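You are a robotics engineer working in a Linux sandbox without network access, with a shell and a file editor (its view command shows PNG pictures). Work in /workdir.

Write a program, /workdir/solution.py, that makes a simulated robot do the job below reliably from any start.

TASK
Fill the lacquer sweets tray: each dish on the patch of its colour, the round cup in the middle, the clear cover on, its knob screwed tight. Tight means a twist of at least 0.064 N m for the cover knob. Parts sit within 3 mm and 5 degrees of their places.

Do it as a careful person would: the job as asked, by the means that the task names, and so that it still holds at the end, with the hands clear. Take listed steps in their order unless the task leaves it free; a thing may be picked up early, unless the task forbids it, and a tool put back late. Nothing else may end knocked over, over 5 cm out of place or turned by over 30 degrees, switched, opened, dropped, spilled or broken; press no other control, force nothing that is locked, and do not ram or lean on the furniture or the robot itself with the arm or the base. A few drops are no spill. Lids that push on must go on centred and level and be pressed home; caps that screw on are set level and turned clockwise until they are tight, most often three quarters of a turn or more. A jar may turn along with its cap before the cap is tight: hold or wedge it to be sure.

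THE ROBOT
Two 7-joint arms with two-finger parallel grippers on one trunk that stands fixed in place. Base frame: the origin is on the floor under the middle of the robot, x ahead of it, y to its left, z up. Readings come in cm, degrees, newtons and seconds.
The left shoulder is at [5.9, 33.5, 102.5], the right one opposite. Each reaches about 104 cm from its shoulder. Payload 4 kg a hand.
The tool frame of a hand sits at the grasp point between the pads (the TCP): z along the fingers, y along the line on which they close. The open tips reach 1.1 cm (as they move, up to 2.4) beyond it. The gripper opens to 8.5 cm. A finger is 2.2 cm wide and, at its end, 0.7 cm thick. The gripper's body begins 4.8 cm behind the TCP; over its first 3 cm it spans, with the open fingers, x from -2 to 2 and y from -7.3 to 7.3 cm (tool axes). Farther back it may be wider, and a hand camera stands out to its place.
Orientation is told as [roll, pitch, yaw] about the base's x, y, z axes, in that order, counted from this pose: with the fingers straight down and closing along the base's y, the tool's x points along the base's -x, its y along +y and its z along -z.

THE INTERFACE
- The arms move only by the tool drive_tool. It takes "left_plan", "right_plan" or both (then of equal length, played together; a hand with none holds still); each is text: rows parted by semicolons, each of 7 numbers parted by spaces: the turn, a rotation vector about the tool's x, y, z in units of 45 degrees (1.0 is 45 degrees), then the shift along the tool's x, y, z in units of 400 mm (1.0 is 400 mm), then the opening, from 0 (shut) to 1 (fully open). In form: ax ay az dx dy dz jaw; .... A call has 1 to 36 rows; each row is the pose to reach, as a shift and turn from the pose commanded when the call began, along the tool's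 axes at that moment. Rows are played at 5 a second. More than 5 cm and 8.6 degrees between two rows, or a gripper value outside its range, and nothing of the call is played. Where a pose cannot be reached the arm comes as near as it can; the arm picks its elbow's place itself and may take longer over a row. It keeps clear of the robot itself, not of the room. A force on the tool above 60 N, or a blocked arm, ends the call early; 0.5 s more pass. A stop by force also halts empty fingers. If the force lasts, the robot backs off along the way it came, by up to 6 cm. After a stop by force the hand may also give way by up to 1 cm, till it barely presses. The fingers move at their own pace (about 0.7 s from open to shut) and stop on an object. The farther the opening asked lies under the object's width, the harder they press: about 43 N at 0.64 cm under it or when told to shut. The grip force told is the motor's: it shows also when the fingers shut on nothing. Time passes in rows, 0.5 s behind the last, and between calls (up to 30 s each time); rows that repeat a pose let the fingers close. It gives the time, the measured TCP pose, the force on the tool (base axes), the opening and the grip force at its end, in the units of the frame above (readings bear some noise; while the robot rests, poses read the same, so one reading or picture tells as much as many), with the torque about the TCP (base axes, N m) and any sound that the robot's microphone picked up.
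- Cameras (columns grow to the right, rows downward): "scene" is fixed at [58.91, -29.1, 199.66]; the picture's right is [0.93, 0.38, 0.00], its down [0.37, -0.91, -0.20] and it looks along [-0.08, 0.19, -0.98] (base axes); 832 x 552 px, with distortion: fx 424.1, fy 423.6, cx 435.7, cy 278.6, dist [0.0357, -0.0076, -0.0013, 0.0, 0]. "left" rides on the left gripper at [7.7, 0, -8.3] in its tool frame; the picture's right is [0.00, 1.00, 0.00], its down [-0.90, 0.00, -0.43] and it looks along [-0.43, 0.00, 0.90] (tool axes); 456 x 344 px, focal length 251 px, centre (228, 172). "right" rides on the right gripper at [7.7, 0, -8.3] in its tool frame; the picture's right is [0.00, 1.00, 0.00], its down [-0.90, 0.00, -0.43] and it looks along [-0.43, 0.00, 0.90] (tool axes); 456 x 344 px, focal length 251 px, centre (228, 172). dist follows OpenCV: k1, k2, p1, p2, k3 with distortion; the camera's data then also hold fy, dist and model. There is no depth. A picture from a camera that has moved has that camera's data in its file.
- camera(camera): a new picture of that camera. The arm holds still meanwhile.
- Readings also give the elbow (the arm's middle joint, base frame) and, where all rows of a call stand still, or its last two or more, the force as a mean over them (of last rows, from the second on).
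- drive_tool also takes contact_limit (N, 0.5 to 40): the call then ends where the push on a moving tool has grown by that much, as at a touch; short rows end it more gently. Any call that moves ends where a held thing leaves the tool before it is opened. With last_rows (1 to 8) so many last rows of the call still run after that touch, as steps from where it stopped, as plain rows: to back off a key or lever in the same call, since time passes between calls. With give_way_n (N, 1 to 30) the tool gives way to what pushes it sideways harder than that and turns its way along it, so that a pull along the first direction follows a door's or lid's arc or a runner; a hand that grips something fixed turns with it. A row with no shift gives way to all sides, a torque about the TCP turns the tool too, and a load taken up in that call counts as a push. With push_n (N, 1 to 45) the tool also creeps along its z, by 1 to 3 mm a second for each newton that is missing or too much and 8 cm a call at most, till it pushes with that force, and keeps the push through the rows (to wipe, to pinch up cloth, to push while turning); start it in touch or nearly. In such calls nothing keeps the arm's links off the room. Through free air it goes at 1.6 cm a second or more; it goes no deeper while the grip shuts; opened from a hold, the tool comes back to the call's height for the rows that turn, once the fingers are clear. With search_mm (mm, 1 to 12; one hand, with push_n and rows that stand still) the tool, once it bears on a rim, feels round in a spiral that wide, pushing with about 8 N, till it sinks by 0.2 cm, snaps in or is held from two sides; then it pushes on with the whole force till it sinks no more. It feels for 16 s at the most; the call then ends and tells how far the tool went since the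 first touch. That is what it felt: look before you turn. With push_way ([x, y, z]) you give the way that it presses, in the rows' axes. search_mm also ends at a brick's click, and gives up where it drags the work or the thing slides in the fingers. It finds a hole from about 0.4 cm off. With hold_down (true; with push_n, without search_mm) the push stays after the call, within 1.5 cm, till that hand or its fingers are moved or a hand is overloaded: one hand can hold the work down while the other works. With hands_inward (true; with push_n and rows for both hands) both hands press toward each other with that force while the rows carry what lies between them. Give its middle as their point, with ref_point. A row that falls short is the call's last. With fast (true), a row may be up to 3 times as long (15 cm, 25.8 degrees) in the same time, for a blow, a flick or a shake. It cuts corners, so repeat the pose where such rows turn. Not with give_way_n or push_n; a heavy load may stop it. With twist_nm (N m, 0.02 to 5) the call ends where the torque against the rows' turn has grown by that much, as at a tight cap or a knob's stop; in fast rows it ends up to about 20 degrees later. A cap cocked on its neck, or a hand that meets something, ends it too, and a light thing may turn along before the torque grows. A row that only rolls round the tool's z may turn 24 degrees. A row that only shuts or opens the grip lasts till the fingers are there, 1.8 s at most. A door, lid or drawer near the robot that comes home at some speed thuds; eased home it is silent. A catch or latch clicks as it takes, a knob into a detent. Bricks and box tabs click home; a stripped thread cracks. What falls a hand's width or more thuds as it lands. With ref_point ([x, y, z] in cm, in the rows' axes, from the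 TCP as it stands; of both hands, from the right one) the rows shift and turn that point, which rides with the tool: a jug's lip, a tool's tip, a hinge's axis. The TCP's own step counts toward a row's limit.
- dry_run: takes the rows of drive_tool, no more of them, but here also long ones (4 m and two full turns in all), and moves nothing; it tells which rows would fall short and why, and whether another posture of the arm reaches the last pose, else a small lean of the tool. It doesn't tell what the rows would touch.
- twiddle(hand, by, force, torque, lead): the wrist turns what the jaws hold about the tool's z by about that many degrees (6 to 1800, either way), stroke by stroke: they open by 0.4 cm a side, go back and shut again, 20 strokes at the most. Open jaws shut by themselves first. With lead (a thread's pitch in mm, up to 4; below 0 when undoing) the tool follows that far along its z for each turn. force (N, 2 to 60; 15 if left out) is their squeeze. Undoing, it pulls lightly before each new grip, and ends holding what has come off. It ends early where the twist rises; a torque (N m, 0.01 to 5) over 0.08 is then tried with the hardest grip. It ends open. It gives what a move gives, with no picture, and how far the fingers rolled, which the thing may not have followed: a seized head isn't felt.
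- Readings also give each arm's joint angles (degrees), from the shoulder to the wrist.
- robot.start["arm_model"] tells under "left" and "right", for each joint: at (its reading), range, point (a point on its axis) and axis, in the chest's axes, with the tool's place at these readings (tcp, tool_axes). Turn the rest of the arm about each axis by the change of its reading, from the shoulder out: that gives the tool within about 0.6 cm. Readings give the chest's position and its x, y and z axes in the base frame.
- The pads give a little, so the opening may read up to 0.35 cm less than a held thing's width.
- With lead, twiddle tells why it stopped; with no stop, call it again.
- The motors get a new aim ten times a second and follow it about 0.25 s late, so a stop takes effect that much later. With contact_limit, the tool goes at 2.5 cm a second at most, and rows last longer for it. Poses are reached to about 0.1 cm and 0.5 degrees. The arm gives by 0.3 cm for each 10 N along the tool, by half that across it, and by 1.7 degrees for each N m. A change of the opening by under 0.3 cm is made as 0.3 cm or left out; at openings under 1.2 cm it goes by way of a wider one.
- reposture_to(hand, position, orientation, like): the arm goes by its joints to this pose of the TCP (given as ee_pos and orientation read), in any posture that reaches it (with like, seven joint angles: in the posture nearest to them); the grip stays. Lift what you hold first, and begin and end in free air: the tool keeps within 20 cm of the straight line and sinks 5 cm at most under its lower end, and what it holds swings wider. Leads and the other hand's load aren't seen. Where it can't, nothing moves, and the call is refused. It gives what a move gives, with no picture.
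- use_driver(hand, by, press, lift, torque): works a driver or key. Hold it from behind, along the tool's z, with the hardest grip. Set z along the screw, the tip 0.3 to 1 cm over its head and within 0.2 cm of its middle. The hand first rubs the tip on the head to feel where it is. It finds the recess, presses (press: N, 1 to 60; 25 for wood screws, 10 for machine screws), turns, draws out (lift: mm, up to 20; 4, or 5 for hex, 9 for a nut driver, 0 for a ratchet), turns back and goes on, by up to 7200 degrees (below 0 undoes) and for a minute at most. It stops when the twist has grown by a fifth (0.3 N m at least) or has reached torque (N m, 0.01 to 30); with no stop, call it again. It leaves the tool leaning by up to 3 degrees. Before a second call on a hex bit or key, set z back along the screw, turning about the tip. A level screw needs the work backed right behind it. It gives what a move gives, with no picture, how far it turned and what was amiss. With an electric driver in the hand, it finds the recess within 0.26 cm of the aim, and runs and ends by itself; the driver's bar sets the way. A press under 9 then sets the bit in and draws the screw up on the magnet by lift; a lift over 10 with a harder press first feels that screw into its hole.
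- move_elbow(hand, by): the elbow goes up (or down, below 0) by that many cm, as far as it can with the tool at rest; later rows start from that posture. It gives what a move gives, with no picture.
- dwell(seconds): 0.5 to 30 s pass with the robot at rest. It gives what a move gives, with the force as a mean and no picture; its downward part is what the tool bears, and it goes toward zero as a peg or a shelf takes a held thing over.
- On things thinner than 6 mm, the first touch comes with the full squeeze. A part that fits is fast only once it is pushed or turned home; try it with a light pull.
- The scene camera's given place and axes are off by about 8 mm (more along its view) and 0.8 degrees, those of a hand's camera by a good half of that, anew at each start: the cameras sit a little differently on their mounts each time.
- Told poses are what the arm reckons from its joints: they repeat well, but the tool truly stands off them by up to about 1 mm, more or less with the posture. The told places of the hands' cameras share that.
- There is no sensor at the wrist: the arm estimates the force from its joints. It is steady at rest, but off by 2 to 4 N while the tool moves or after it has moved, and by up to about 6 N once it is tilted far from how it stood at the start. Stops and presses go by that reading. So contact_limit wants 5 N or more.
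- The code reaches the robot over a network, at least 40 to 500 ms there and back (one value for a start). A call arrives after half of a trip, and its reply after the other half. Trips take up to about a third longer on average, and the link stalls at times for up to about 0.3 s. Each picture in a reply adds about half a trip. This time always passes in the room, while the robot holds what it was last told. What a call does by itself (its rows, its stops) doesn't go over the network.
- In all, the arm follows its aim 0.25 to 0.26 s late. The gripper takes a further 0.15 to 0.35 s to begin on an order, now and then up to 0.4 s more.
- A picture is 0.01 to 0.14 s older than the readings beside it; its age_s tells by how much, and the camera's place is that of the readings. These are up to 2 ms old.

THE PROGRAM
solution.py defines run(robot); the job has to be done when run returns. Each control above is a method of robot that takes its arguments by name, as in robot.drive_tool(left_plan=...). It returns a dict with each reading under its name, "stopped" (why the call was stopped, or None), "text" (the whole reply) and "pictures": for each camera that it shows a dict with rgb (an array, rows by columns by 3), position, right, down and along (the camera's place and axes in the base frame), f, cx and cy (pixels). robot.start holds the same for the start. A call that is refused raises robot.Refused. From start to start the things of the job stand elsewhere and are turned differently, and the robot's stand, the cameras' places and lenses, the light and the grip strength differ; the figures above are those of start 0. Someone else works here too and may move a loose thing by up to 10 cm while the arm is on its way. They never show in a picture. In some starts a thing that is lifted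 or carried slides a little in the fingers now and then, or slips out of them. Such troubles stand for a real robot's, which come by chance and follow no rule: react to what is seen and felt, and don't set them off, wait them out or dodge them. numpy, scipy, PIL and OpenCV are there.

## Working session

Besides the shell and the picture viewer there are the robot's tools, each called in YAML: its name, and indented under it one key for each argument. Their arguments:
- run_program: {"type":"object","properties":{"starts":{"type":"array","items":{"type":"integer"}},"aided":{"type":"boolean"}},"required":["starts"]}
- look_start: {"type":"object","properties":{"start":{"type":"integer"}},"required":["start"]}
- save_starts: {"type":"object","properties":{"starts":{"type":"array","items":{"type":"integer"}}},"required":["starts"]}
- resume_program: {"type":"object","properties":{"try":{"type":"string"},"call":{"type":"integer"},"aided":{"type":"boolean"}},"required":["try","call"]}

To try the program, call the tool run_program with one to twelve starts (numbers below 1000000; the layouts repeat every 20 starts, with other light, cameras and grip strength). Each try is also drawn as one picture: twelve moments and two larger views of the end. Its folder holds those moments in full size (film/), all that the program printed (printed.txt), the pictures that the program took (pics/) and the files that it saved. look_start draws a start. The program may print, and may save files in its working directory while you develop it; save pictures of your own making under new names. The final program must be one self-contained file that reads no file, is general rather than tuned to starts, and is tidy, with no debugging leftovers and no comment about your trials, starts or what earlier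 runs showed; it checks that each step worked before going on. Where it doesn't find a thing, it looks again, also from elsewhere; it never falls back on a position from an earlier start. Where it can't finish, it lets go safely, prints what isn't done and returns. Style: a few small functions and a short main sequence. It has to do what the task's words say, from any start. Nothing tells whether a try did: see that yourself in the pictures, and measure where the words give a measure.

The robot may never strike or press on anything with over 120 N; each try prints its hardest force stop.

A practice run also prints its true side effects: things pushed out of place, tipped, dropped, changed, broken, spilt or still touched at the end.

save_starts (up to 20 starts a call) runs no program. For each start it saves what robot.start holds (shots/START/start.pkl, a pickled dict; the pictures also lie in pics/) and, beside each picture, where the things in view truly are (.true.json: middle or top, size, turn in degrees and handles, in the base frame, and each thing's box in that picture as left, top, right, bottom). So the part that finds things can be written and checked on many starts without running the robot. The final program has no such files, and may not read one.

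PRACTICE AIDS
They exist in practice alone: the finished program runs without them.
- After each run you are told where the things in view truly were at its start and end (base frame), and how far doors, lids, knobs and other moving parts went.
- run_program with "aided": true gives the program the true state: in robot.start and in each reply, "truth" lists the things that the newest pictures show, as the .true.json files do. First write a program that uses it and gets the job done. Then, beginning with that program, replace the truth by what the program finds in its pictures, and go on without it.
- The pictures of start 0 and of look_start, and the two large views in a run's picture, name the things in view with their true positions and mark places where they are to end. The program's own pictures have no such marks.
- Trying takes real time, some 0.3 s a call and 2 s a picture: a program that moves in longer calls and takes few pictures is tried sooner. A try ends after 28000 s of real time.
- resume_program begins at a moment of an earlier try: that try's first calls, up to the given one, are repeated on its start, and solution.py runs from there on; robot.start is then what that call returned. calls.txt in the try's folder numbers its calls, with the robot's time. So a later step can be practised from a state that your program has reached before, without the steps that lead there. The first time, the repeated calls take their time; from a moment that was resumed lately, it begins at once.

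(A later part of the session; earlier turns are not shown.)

run_program:
  starts: [219,235,284,215,231,297,213,276,217,251,222,207]

```text
start 219: the program ran to its end; ended at 1175 s after 578 calls; force stops 0; side effects: none; picture: runs/055_start219/film.png
truly, at the start (base frame, cm): lacquer sweets tray middle [52.5, 13.5, 83.0], turned -87.0 degrees; red sweets dish middle [62.6, 30.8, 83.5], turned 9.0 degrees; yellow sweets dish middle [49.3, 40.1, 83.5], turned 62.0 degrees; green sweets dish middle [58.0, -4.3, 83.5], turned -99.0 degrees; pink sweets dish middle [48.7, 30.0, 83.5], turned 6.0 degrees; blue sweets dish middle [59.2, 54.2, 83.5], turned 161.0 degrees; purple sweets dish middle [47.9, -5.7, 83.5], turned 87.0 degrees; round sweets cup middle [58.8, -14.1, 84.2], turned -80.0 degrees; clear tray cover middle [55.3, -31.6, 85.0], turned 11.0 degrees; cover knob middle [44.5, -15.2, 83.5], turned -10.0 degrees; pestle middle [73.0, 25.0, 90.0], turned -90.0 degrees; juice glass middle [75.0, 47.0, 86.0], turned -82.0 degrees; mint bunch middle [77.2, -7.0, 83.6], turned -90.0 degrees; perilla bunch middle [77.2, -13.5, 83.6], turned -90.0 degrees; sponge middle [75.0, -28.0, 83.6]; stone mortar middle [78.0, 13.0, 86.3], turned -90.0 degrees
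truly, at the end (base frame, cm): lacquer sweets tray middle [52.5, 13.5, 83.0], turned -87.0 degrees; red sweets dish middle [58.1, 13.8, 84.3], turned -87.0 degrees; yellow sweets dish middle [55.1, 18.5, 84.3], turned -27.0 degrees; green sweets dish middle [49.4, 18.2, 84.3], turned 33.0 degrees; pink sweets dish middle [46.8, 13.2, 84.3], turned 93.0 degrees; blue sweets dish middle [49.8, 8.4, 84.3], turned 153.0 degrees; purple sweets dish middle [55.6, 8.7, 84.3], turned -148.0 degrees; round sweets cup middle [52.5, 13.5, 85.0], turned -55.0 degrees; clear tray cover middle [55.3, -31.6, 85.0], turned 11.0 degrees; cover knob middle [55.3, -31.6, 89.4], turned -117.0 degrees; lime middle [73.0, -37.0, 84.0], turned -80.0 degrees; juice glass middle [75.0, 47.0, 86.0], turned -82.0 degrees; tea cup middle [73.0, 55.0, 84.1], turned -86.0 degrees; pestle middle [73.0, 25.0, 90.0], turned -90.0 degrees
Trouble: the fingers did not get round the cup
Trouble: the cover was not found
Trouble: the cover was not found
Trouble: the cover was not found
Trouble: the knob slipped out of the fingers
Trouble: the cover was not found
Trouble: the cover was not found
Trouble: the cover was not found
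Not done, gave up on the knob. Not in place: cover. The knob is not known to be tight.

start 235: the program ran to its end; ended at 689 s after 316 calls; force stops 0; side effects: none; picture: runs/055_start235/film.png
truly, at the start (base frame, cm): lacquer sweets tray middle [59.2, 3.6, 83.0], turned -91.0 degrees; red sweets dish middle [61.7, 20.0, 83.5], turned -79.0 degrees; yellow sweets dish middle [61.5, 44.4, 83.5], turned -11.0 degrees; green sweets dish middle [68.7, -13.5, 83.5], turned -133.0 degrees; pink sweets dish middle [51.1, 20.4, 83.5], turned -179.0 degrees; blue sweets dish middle [69.6, 30.9, 83.5], turned -95.0 degrees; purple sweets dish middle [49.7, -22.9, 83.5], turned -18.0 degrees; round sweets cup middle [57.9, -12.6, 84.2], turned -132.0 degrees; clear tray cover middle [54.6, -41.1, 85.0], turned -104.0 degrees; cover knob middle [58.3, -23.9, 83.5], turned 9.0 degrees
truly, at the end (base frame, cm): lacquer sweets tray middle [59.4, 3.6, 83.0], turned -91.0 degrees; red sweets dish middle [65.1, 3.4, 84.3], turned -92.0 degrees; yellow sweets dish middle [62.4, 8.4, 84.3], turned -32.0 degrees; green sweets dish middle [56.6, 8.6, 84.3], turned 29.0 degrees; pink sweets dish middle [53.7, 3.7, 84.3], turned 89.0 degrees; blue sweets dish middle [56.5, -1.3, 84.3], turned 149.0 degrees; purple sweets dish middle [62.1, -1.4, 84.3], turned -151.0 degrees; round sweets cup middle [59.2, 3.7, 85.0], turned -120.0 degrees; clear tray cover middle [59.5, 3.6, 85.8], turned -102.0 degrees; cover knob middle [59.5, 3.6, 89.6], turned 45.0 degrees
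truly, parts that move: citrus press ram slides from 0 (shut) to 70 (open) mm: 0 at the start, 0 to 0 on the way, 0 at the end
Done: the tray is filled and covered, and the knob bore a twist of 0.33 N m.

start 284: the program ran to its end; ended at 858 s after 359 calls; force stops 0; side effects: none; picture: runs/055_start284/film.png
truly, at the start (base frame, cm): lacquer sweets tray middle [60.7, 12.6, 83.0], turned -89.0 degrees; red sweets dish middle [68.0, 28.5, 83.5], turned -2.0 degrees; yellow sweets dish middle [54.4, 44.2, 83.5], turned 65.0 degrees; green sweets dish middle [69.2, -3.5, 83.5], turned 180.0 degrees; pink sweets dish middle [55.5, 29.5, 83.5], turned 33.0 degrees; blue sweets dish middle [68.8, 41.5, 83.5], turned 131.0 degrees; purple sweets dish middle [54.0, -5.1, 83.5], turned -111.0 degrees; round sweets cup middle [66.9, -12.0, 84.2], turned 136.0 degrees; clear tray cover middle [57.6, -35.0, 85.0], turned 131.0 degrees; cover knob middle [58.2, -14.7, 83.5], turned -75.0 degrees; pestle middle [78.0, 25.0, 90.0], turned -90.0 degrees; juice glass middle [80.0, 47.0, 86.0], turned -82.0 degrees
truly, at the end (base frame, cm): lacquer sweets tray middle [60.8, 12.4, 83.0], turned -88.0 degrees; red sweets dish middle [66.4, 12.7, 84.3], turned -88.0 degrees; yellow sweets dish middle [63.5, 17.4, 84.3], turned -28.0 degrees; green sweets dish middle [57.8, 17.3, 84.3], turned 32.0 degrees; pink sweets dish middle [55.2, 12.3, 84.3], turned 92.0 degrees; blue sweets dish middle [58.2, 7.4, 84.3], turned 152.0 degrees; purple sweets dish middle [63.8, 7.6, 84.3], turned -148.0 degrees; round sweets cup middle [60.8, 12.4, 85.0], turned 165.0 degrees; clear tray cover middle [60.9, 12.3, 85.8], turned 164.0 degrees; cover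 knob middle [60.9, 12.3, 89.6], turned -68.0 degrees
truly, parts that move: citrus press ram slides from 0 (shut) to 70 (open) mm: 0 at the start, 0 to 0 on the way, 0 at the end
Done: the tray is filled and covered, and the knob bore a twist of 0.35 N m.

start 215: the program ran to its end; ended at 623 s after 294 calls; force stops 0; side effects: none; picture: runs/055_start215/film.png
truly, at the start (base frame, cm): lacquer sweets tray middle [59.2, 3.6, 83.0], turned -91.0 degrees; red sweets dish middle [61.7, 20.0, 83.5], turned -79.0 degrees; yellow sweets dish middle [61.5, 44.4, 83.5], turned -11.0 degrees; green sweets dish middle [68.7, -13.5, 83.5], turned -133.0 degrees; pink sweets dish middle [51.1, 20.4, 83.5], turned -179.0 degrees; blue sweets dish middle [69.6, 30.9, 83.5], turned -95.0 degrees; purple sweets dish middle [49.7, -22.9, 83.5], turned -18.0 degrees; round sweets cup middle [57.9, -12.6, 84.2], turned -132.0 degrees; clear tray cover middle [54.6, -41.1, 85.0], turned -104.0 degrees; cover knob middle [58.3, -23.9, 83.5], turned 9.0 degrees; pestle middle [78.0, 15.0, 90.0], turned -90.0 degrees
truly, at the end (base frame, cm): lacquer sweets tray middle [59.3, 3.6, 83.0], turned -91.0 degrees; red sweets dish middle [65.0, 3.5, 84.3], turned -91.0 degrees; yellow sweets dish middle [62.3, 8.5, 84.3], turned -31.0 degrees; green sweets dish middle [56.6, 8.6, 84.3], turned 29.0 degrees; pink sweets dish middle [53.7, 3.7, 84.3], turned 89.0 degrees; blue sweets dish middle [56.4, -1.3, 84.3], turned 149.0 degrees; purple sweets dish middle [62.1, -1.4, 84.3], turned -151.0 degrees; round sweets cup middle [59.3, 3.6, 85.0], turned -120.0 degrees; clear tray cover middle [59.5, 3.5, 85.8], turned -63.0 degrees; cover knob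 middle [59.5, 3.5, 89.6], turned 90.0 degrees
Done: the tray is filled and covered, and the knob bore a twist of 0.26 N m.

start 231: the program ran to its end; ended at 714 s after 366 calls; force stops 0; side effects: none; picture: runs/055_start231/film.png
truly, at the start (base frame, cm): lacquer sweets tray middle [57.4, -1.5, 83.0], turned -94.0 degrees; red sweets dish middle [58.3, 15.3, 83.5], turned -100.0 degrees; yellow sweets dish middle [47.5, 30.9, 83.5], turned -138.0 degrees; green sweets dish middle [58.4, -19.3, 83.5], turned -18.0 degrees; pink sweets dish middle [46.0, 13.8, 83.5], turned -10.0 degrees; blue sweets dish middle [68.7, 21.7, 83.5], turned -54.0 degrees; purple sweets dish middle [45.9, -19.2, 83.5], turned -98.0 degrees; round sweets cup middle [63.2, -30.4, 84.2], turned -91.0 degrees; clear tray cover middle [54.9, -49.0, 85.0], turned -37.0 degrees; cover knob middle [55.0, -29.7, 83.5], turned -147.0 degrees; perilla bunch middle [77.2, -28.5, 83.6], turned -90.0 degrees; mint bunch middle [77.2, -22.0, 83.6], turned -90.0 degrees; sponge middle [75.0, -43.0, 83.6]; lime middle [73.0, -52.0, 84.0], turned -80.0 degrees; pestle middle [73.0, 10.0, 90.0], turned -90.0 degrees
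truly, at the end (base frame, cm): lacquer sweets tray middle [57.5, -1.4, 83.0], turned -94.0 degrees; red sweets dish middle [63.2, -1.9, 84.3], turned -94.0 degrees; yellow sweets dish middle [60.8, 3.2, 84.3], turned -34.0 degrees; green sweets dish middle [55.1, 3.7, 84.3], turned 26.0 degrees; pink sweets dish middle [51.9, -1.1, 84.3], turned 86.0 degrees; blue sweets dish middle [54.4, -6.2, 84.3], turned 146.0 degrees; purple sweets dish middle [60.0, -6.6, 84.3], turned -154.0 degrees; round sweets cup middle [57.6, -1.5, 85.0], turned -64.0 degrees; clear tray cover middle [57.6, -1.3, 85.8], turned 13.0 degrees; cover knob middle [57.6, -1.3, 89.6], turned -125.0 degrees; tea cup middle [73.0, 47.0, 84.1], turned -98.0 degrees; tea cup middle [73.0, 40.0, 84.1], turned -86.0 degrees; lime middle [73.0, -52.0, 84.0], turned -80.0 degrees; sponge middle [75.0, -43.0, 83.6]; juice glass middle [75.0, 32.0, 86.0], turned -82.0 degrees; measuring cup middle [75.0, 57.0, 85.9], turned -101.0 degrees
truly, parts that move: citrus press ram slides from 0 (shut) to 70 (open) mm: 0 at the start, 0 to 0 on the way, 0 at the end
Trouble: the red dish slipped out of the fingers
Trouble: the red dish slipped out of the fingers
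Trouble: the fingers did not get round the cup
Done: the tray is filled and covered, and the knob bore a twist of 0.31 N m.

start 297: the program ran to its end; ended at 692 s after 302 calls; force stops 0; side effects: none; picture: runs/055_start297/film.png
truly, at the start (base frame, cm): lacquer sweets tray middle [41.6, 7.7, 83.0], turned -80.0 degrees; red sweets dish middle [52.9, 28.6, 83.5], turned -100.0 degrees; yellow sweets dish middle [37.9, 42.2, 83.5], turned -6.0 degrees; green sweets dish middle [41.1, -17.2, 83.5], turned -132.0 degrees; pink sweets dish middle [38.7, 27.8, 83.5], turned 86.0 degrees; blue sweets dish middle [52.7, 38.1, 83.5], turned -6.0 degrees; purple sweets dish middle [52.0, -9.9, 83.5], turned 107.0 degrees; round sweets cup middle [52.4, -20.5, 84.2], turned -120.0 degrees; clear tray cover middle [45.8, -38.7, 85.0], turned -91.0 degrees; cover knob middle [39.9, -7.8, 83.5], turned 35.0 degrees; pestle middle [63.0, 20.0, 90.0], turned -90.0 degrees; stone mortar middle [68.0, 8.0, 86.3], turned -90.0 degrees; juice glass middle [65.0, 42.0, 86.0], turned -82.0 degrees
truly, at the end (base frame, cm): lacquer sweets tray middle [41.6, 7.7, 83.0], turned -80.0 degrees; red sweets dish middle [47.3, 8.6, 84.3], turned -80.0 degrees; yellow sweets dish middle [43.7, 13.0, 84.3], turned -21.0 degrees; green sweets dish middle [38.1, 12.2, 84.3], turned 40.0 degrees; pink sweets dish middle [36.1, 6.7, 84.3], turned 100.0 degrees; blue sweets dish middle [39.7, 2.4, 84.3], turned 160.0 degrees; purple sweets dish middle [45.2, 3.3, 84.3], turned -140.0 degrees; round sweets cup middle [41.7, 7.6, 85.0], turned -90.0 degrees; clear tray cover middle [41.8, 7.7, 85.8], turned -48.0 degrees; cover knob middle [41.8, 7.7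, 89.6], turned 119.0 degrees; lime middle [63.0, -42.0, 84.0], turned -80.0 degrees; juice glass middle [65.0, 42.0, 86.0], turned -82.0 degrees; tea cup middle [63.0, 50.0, 84.1], turned -86.0 degrees; tea cup middle [63.0, 57.0, 84.1], turned -98.0 degrees; sponge middle [65.0, -33.0, 83.6]; pestle middle [63.0, 20.0, 90.0], turned -90.0 degrees
Done: the tray is filled and covered, and the knob bore a twist of 0.28 N m.

start 213: the program ran to its end; ended at 645 s after 299 calls; force stops 0; side effects: none; picture: runs/055_start213/film.png
truly, at the start (base frame, cm): lacquer sweets tray middle [58.6, 3.1, 83.0], turned -91.0 degrees; red sweets dish middle [68.3, 25.8, 83.5], turned 102.0 degrees; yellow sweets dish middle [52.9, 45.4, 83.5], turned -58.0 degrees; green sweets dish middle [64.5, -13.7, 83.5], turned 23.0 degrees; pink sweets dish middle [57.4, 23.2, 83.5], turned -65.0 degrees; blue sweets dish middle [68.3, 43.8, 83.5], turned 22.0 degrees; purple sweets dish middle [52.4, -12.5, 83.5], turned 166.0 degrees; round sweets cup middle [57.8, -25.9, 84.2], turned 111.0 degrees; clear tray cover middle [57.7, -42.2, 85.0], turned -90.0 degrees; cover knob middle [50.4, -22.8, 83.5], turned 157.0 degrees; pestle middle [78.0, 15.0, 90.0], turned -90.0 degrees
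truly, at the end (base frame, cm): lacquer sweets tray middle [58.7, 3.0, 83.0], turned -91.0 degrees; red sweets dish middle [64.4, 2.9, 84.3], turned -91.0 degrees; yellow sweets dish middle [61.6, 7.9, 84.3], turned -31.0 degrees; green sweets dish middle [56.0, 8.0, 84.3], turned 28.0 degrees; pink sweets dish middle [53.0, 3.1, 84.3], turned 89.0 degrees; blue sweets dish middle [55.7, -1.9, 84.3], turned 149.0 degrees; purple sweets dish middle [61.4, -2.0, 84.3], turned -151.0 degrees; round sweets cup middle [58.7, 3.0, 85.0], turned 137.0 degrees; clear tray cover middle [58.8, 3.0, 85.8], turned -71.0 degrees; cover knob middle [58.8, 3.0, 89.6], turned -159.0 degrees; lime middle [78.0, -47.0, 84.0], turned -80.0 degrees
Done: the tray is filled and covered, and the knob bore a twist of 0.20 N m.

start 276: the program ran to its end; ended at 751 s after 318 calls; force stops 1, the hardest at 66 N; side effects: none; picture: runs/055_start276/film.png
truly, at the start (base frame, cm): lacquer sweets tray middle [48.9, 2.2, 83.0], turned -91.0 degrees; red sweets dish middle [57.8, 21.8, 83.5], turned 23.0 degrees; yellow sweets dish middle [42.9, 32.8, 83.5], turned -54.0 degrees; green sweets dish middle [49.9, -14.8, 83.5], turned 91.0 degrees; pink sweets dish middle [43.4, 21.0, 83.5], turned 96.0 degrees; blue sweets dish middle [54.6, 43.5, 83.5], turned -68.0 degrees; purple sweets dish middle [40.8, -15.2, 83.5], turned 113.0 degrees; round sweets cup middle [59.2, -20.0, 84.2], turned -124.0 degrees; clear tray cover middle [51.7, -38.6, 85.0], turned -11.0 degrees; cover knob middle [48.7, -22.8, 83.5], turned 176.0 degrees; pestle middle [68.0, 15.0, 90.0], turned -90.0 degrees; stone mortar middle [73.0, 3.0, 86.3], turned -90.0 degrees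; juice glass middle [70.0, 37.0, 86.0], turned -82.0 degrees; tea cup middle [68.0, 45.0, 84.1], turned -86.0 degrees
truly, at the end (base frame, cm): lacquer sweets tray middle [49.1, 2.1, 83.0], turned -91.0 degrees; red sweets dish middle [54.8, 2.0, 84.3], turned -91.0 degrees; yellow sweets dish middle [52.0, 7.0, 84.3], turned -30.0 degrees; green sweets dish middle [46.3, 7.1, 84.3], turned 29.0 degrees; pink sweets dish middle [43.5, 2.2, 84.3], turned 90.0 degrees; blue sweets dish middle [46.2, -2.7, 84.3], turned 149.0 degrees; purple sweets dish middle [51.9, -2.8, 84.3], turned -151.0 degrees; round sweets cup middle [49.1, 2.1, 85.0], turned -105.0 degrees; clear tray cover middle [49.3, 2.2, 85.8], turned 37.0 degrees; cover knob middle [49.3, 2.2, 89.6], turned -107.0 degrees; tea cup middle [68.0, 45.0, 84.1], turned -86.0 degrees; lime middle [68.0, -47.0, 84.0], turned -80.0 degrees; juice glass middle [70.0, 37.0, 86.0], turned -82.0 degrees; sponge middle [70.0, -38.0, 83.6]; kumquat middle [76.0, -47.0, 83.4], turned -93.0 degrees
Trouble: the pink dish slipped out of the fingers
Trouble: the fingers missed the red dish
Done: the tray is filled and covered, and the knob bore a twist of 0.33 N m.

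start 217: the program ran to its end; ended at 620 s after 311 calls; force stops 0; side effects: none; picture: runs/055_start217/film.png
truly, at the start (base frame, cm): lacquer sweets tray middle [41.6, 7.7, 83.0], turned -80.0 degrees; red sweets dish middle [52.9, 28.6, 83.5], turned -100.0 degrees; yellow sweets dish middle [37.9, 42.2, 83.5], turned -6.0 degrees; green sweets dish middle [41.1, -17.2, 83.5], turned -132.0 degrees; pink sweets dish middle [38.7, 27.8, 83.5], turned 86.0 degrees; blue sweets dish middle [52.7, 38.1, 83.5], turned -6.0 degrees; purple sweets dish middle [52.0, -9.9, 83.5], turned 107.0 degrees; round sweets cup middle [52.4, -20.5, 84.2], turned -120.0 degrees; clear tray cover middle [45.8, -38.7, 85.0], turned -91.0 degrees; cover knob middle [39.9, -7.8, 83.5], turned 35.0 degrees; mint bunch middle [67.2, -12.0, 83.6], turned -90.0 degrees; perilla bunch middle [67.2, -18.5, 83.6], turned -90.0 degrees; pestle middle [63.0, 20.0, 90.0], turned -90.0 degrees; stone mortar middle [68.0, 8.0, 86.3], turned -90.0 degrees; sponge middle [65.0, -33.0, 83.6]; juice glass middle [65.0, 42.0, 86.0], turned -82.0 degrees
truly, at the end (base frame, cm): lacquer sweets tray middle [41.7, 7.7, 83.0], turned -80.0 degrees; red sweets dish middle [47.3, 8.6, 84.3], turned -81.0 degrees; yellow sweets dish middle [43.8, 13.0, 84.3], turned -21.0 degrees; green sweets dish middle [38.1, 12.1, 84.3], turned 40.0 degrees; pink sweets dish middle [36.1, 6.7, 84.3], turned 100.0 degrees; blue sweets dish middle [39.8, 2.3, 84.3], turned 160.0 degrees; purple sweets dish middle [45.3, 3.3, 84.3], turned -140.0 degrees; round sweets cup middle [41.8, 7.8, 85.0], turned -91.0 degrees; clear tray cover middle [41.8, 7.6, 85.8], turned -42.0 degrees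; cover knob middle [41.8, 7.6, 89.6], turned 126.0 degrees; lime middle [63.0, -42.0, 84.0], turned -80.0 degrees; juice glass middle [65.0, 42.0, 86.0], turned -82.0 degrees; sponge middle [65.0, -33.0, 83.6]; pestle middle [63.0, 20.0, 90.0], turned -90.0 degrees; kumquat middle [71.0, -42.0, 83.4], turned -93.0 degrees
Done: the tray is filled and covered, and the knob bore a twist of 0.27 N m.

start 251: the program ran to its end; ended at 582 s after 287 calls; force stops 0; side effects: none; picture: runs/055_start251/film.png
truly, at the start (base frame, cm): lacquer sweets tray middle [57.4, -1.5, 83.0], turned -94.0 degrees; red sweets dish middle [58.3, 15.3, 83.5], turned -100.0 degrees; yellow sweets dish middle [47.5, 30.9, 83.5], turned -138.0 degrees; green sweets dish middle [58.4, -19.3, 83.5], turned -18.0 degrees; pink sweets dish middle [46.0, 13.8, 83.5], turned -10.0 degrees; blue sweets dish middle [68.7, 21.7, 83.5], turned -54.0 degrees; purple sweets dish middle [45.9, -19.2, 83.5], turned -98.0 degrees; round sweets cup middle [63.2, -30.4, 84.2], turned -91.0 degrees; clear tray cover middle [54.9, -49.0, 85.0], turned -37.0 degrees; cover knob middle [55.0, -29.7, 83.5], turned -147.0 degrees; mint bunch middle [77.2, -22.0, 83.6], turned -90.0 degrees; perilla bunch middle [77.2, -28.5, 83.6], turned -90.0 degrees; pestle middle [73.0, 10.0, 90.0], turned -90.0 degrees; sponge middle [75.0, -43.0, 83.6]; stone mortar middle [78.0, -2.0, 86.3], turned -90.0 degrees; lime middle [73.0, -52.0, 84.0], turned -80.0 degrees
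truly, at the end (base frame, cm): lacquer sweets tray middle [57.5, -1.5, 83.0], turned -94.0 degrees; red sweets dish middle [63.2, -1.9, 84.3], turned -94.0 degrees; yellow sweets dish middle [60.7, 3.2, 84.3], turned -34.0 degrees; green sweets dish middle [55.0, 3.7, 84.3], turned 26.0 degrees; pink sweets dish middle [51.9, -1.1, 84.3], turned 87.0 degrees; blue sweets dish middle [54.3, -6.2, 84.3], turned 146.0 degrees; purple sweets dish middle [60.0, -6.6, 84.3], turned -154.0 degrees; round sweets cup middle [57.6, -1.4, 85.0], turned -62.0 degrees; clear tray cover middle [57.6, -1.4, 85.8], turned 7.0 degrees; cover knob middle [57.6, -1.4, 89.6], turned -115.0 degrees; tea cup middle [73.0, 47.0, 84.1], turned -98.0 degrees; tea cup middle [73.0, 40.0, 84.1], turned -86.0 degrees; lime middle [73.0, -52.0, 84.0], turned -80.0 degrees; sponge middle [75.0, -43.0, 83.6]; juice glass middle [75.0, 32.0, 86.0], turned -82.0 degrees
Done: the tray is filled and covered, and the knob bore a twist of 0.19 N m.

start 222: the program ran to its end; ended at 614 s after 297 calls; force stops 0; side effects: none; picture: runs/055_start222/film.png
truly, at the start (base frame, cm): lacquer sweets tray middle [50.5, -3.8, 83.0], turned -85.0 degrees; red sweets dish middle [58.5, 18.5, 83.5], turned 174.0 degrees; yellow sweets dish middle [42.5, 30.7, 83.5], turned -63.0 degrees; green sweets dish middle [55.1, -20.8, 83.5], turned -91.0 degrees; pink sweets dish middle [47.5, 17.9, 83.5], turned -22.0 degrees; blue sweets dish middle [56.6, 33.4, 83.5], turned 120.0 degrees; purple sweets dish middle [40.5, -22.6, 83.5], turned -137.0 degrees; round sweets cup middle [56.7, -30.6, 84.2], turned -90.0 degrees; clear tray cover middle [46.5, -46.7, 85.0], turned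 -74.0 degrees; cover knob middle [48.4, -23.1, 83.5], turned -1.0 degrees; mint bunch middle [72.3, -22.0, 83.6], turned -90.0 degrees; perilla bunch middle [72.3, -28.5, 83.6], turned -90.0 degrees; stone mortar middle [73.0, -2.0, 86.3], turned -90.0 degrees; sponge middle [70.0, -43.0, 83.6]; pestle middle [68.0, 10.0, 90.0], turned -90.0 degrees; lime middle [68.0, -52.0, 84.0], turned -80.0 degrees
truly, at the end (base frame, cm): lacquer sweets tray middle [50.6, -3.8, 83.0], turned -85.0 degrees; red sweets dish middle [56.3, -3.3, 84.3], turned -86.0 degrees; yellow sweets dish middle [53.1, 1.4, 84.3], turned -25.0 degrees; green sweets dish middle [47.4, 0.9, 84.3], turned 34.0 degrees; pink sweets dish middle [45.0, -4.2, 84.3], turned 94.0 degrees; blue sweets dish middle [48.3, -8.9, 84.3], turned 155.0 degrees; purple sweets dish middle [53.9, -8.4, 84.3], turned -145.0 degrees; round sweets cup middle [50.6, -3.8, 85.0], turned -61.0 degrees; clear tray cover middle [50.7, -3.6, 85.8], turned -22.0 degrees; cover knob middle [50.7, -3.6, 89.6], turned 128.0 degrees; tea cup middle [68.0, 40.0, 84.1], turned -86.0 degrees; lime middle [68.0, -52.0, 84.0], turned -80.0 degrees; sponge middle [70.0, -43.0, 83.6]; juice glass middle [70.0, 32.0, 86.0], turned -82.0 degrees; kumquat middle [76.0, -52.0, 83.4], turned -93.0 degrees; perilla bunch middle [72.3, -28.5, 83.6], turned -90.0 degrees
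Done: the tray is filled and covered, and the knob bore a twist of 0.16 N m.

start 207: the program ran to its end; ended at 654 s after 313 calls; force stops 0; side effects: none; picture: runs/055_start207/film.png
truly, at the start (base frame, cm): lacquer sweets tray middle [55.9, 4.1, 83.0], turned -1.0 degrees; red sweets dish middle [61.7, 25.7, 83.5], turned -75.0 degrees; yellow sweets dish middle [51.4, 36.0, 83.5], turned -79.0 degrees; green sweets dish middle [68.5, -12.2, 83.5], turned 94.0 degrees; pink sweets dish middle [51.0, 22.2, 83.5], turned -42.0 degrees; blue sweets dish middle [62.5, 39.0, 83.5], turned -152.0 degrees; purple sweets dish middle [54.3, -14.2, 83.5], turned 137.0 degrees; round sweets cup middle [65.6, -21.9, 84.2], turned -177.0 degrees; clear tray cover middle [61.2, -40.8, 85.0], turned -85.0 degrees; cover knob middle [57.3, -25.8, 83.5], turned -164.0 degrees; pestle middle [78.0, 15.0, 90.0], turned -90.0 degrees
truly, at the end (base frame, cm): lacquer sweets tray middle [56.1, 4.1, 83.0], turned -1.0 degrees; red sweets dish middle [56.3, 9.8, 84.3], turned -2.0 degrees; yellow sweets dish middle [51.2, 7.0, 84.3], turned 59.0 degrees; green sweets dish middle [51.1, 1.3, 84.3], turned 119.0 degrees; pink sweets dish middle [56.0, -1.6, 84.3], turned 179.0 degrees; blue sweets dish middle [60.9, 1.1, 84.3], turned -121.0 degrees; purple sweets dish middle [61.1, 6.9, 84.3], turned -61.0 degrees; round sweets cup middle [56.2, 4.1, 85.0], turned -160.0 degrees; clear tray cover middle [56.3, 4.1, 85.8], turned -60.0 degrees; cover knob middle [56.3, 4.1, 89.6], turned -116.0 degrees
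truly, parts that move: herb spinner crank turns from 0 (shut) to 360 (open) degrees: -0 at the start, -0 to -0 on the way, -0 at the end
Done: the tray is filled and covered, and the knob bore a twist of 0.43 N m.
```

```bash
cd /workdir && ls && ls runs | tail -20 && wc -l src/*.py
```

```text
b1.py
b10.py
b11.py
b12.py
b13.py
b13x.py
b14.py
b15.py
b16.py
b17.py
b2.py
b3.py
b4.py
b4x.py
b5.py
b6.py
b7.py
b7x.py
b8.py
b9.py
brief.py
build.sh
chk.py
clean.py
clean_k.py
col.py
dev.py
ex1.py
ex2.py
ex3.py
ex3b.py
ex4.py
hm.py
lib0.py
m2.py
m3.py
m4.py
m5.npy
m5b.npy
meas.py
mkresume.py
pics
rep.py
runs
sheet.py
shots
solution.py
src
src_014
src_019
src_028
src_038
src_043
src_045
src_049
src_050
start0
t1.py
t10.py
t11.py
t12.py
t13.py
t14.py
t15.py
t16.py
t17.py
t18.py
t19.py
t2.py
t20.py
t21.py
t22.py
t23.py
t24.py
t25.py
t26.py
t3.py
t4.py
t5.py
t6.py
t7.py
t8.py
t9.py
t_49.py
t_back.py
t_back2.py
t_back3.py
t_back4.py
t_cal.py
t_cam.py
t_exp.py
t_g.py
t_in.py
t_knob.py
t_match.py
t_pink.py
t_pink2.py
t_rev.py
t_rev2.py
t_stats.py
t_y.py
t_y2.py
tune.py
v
049_start125
049_start126
049_start127
049_start128
049_start129
049_start130
049_start131
049_start132
055_start207
055_start213
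055_start215
055_start217
055_start219
055_start222
055_start231
055_start235
055_start251
055_start276
055_start284
055_start297
  274 src/a_geometry.py
  156 src/b_vision.py
  124 src/c_hand.py
  112 src/d_table.py
  150 src/e_travel.py
  358 src/f_job.py
   88 src/z_debug.py
 1262 total
```

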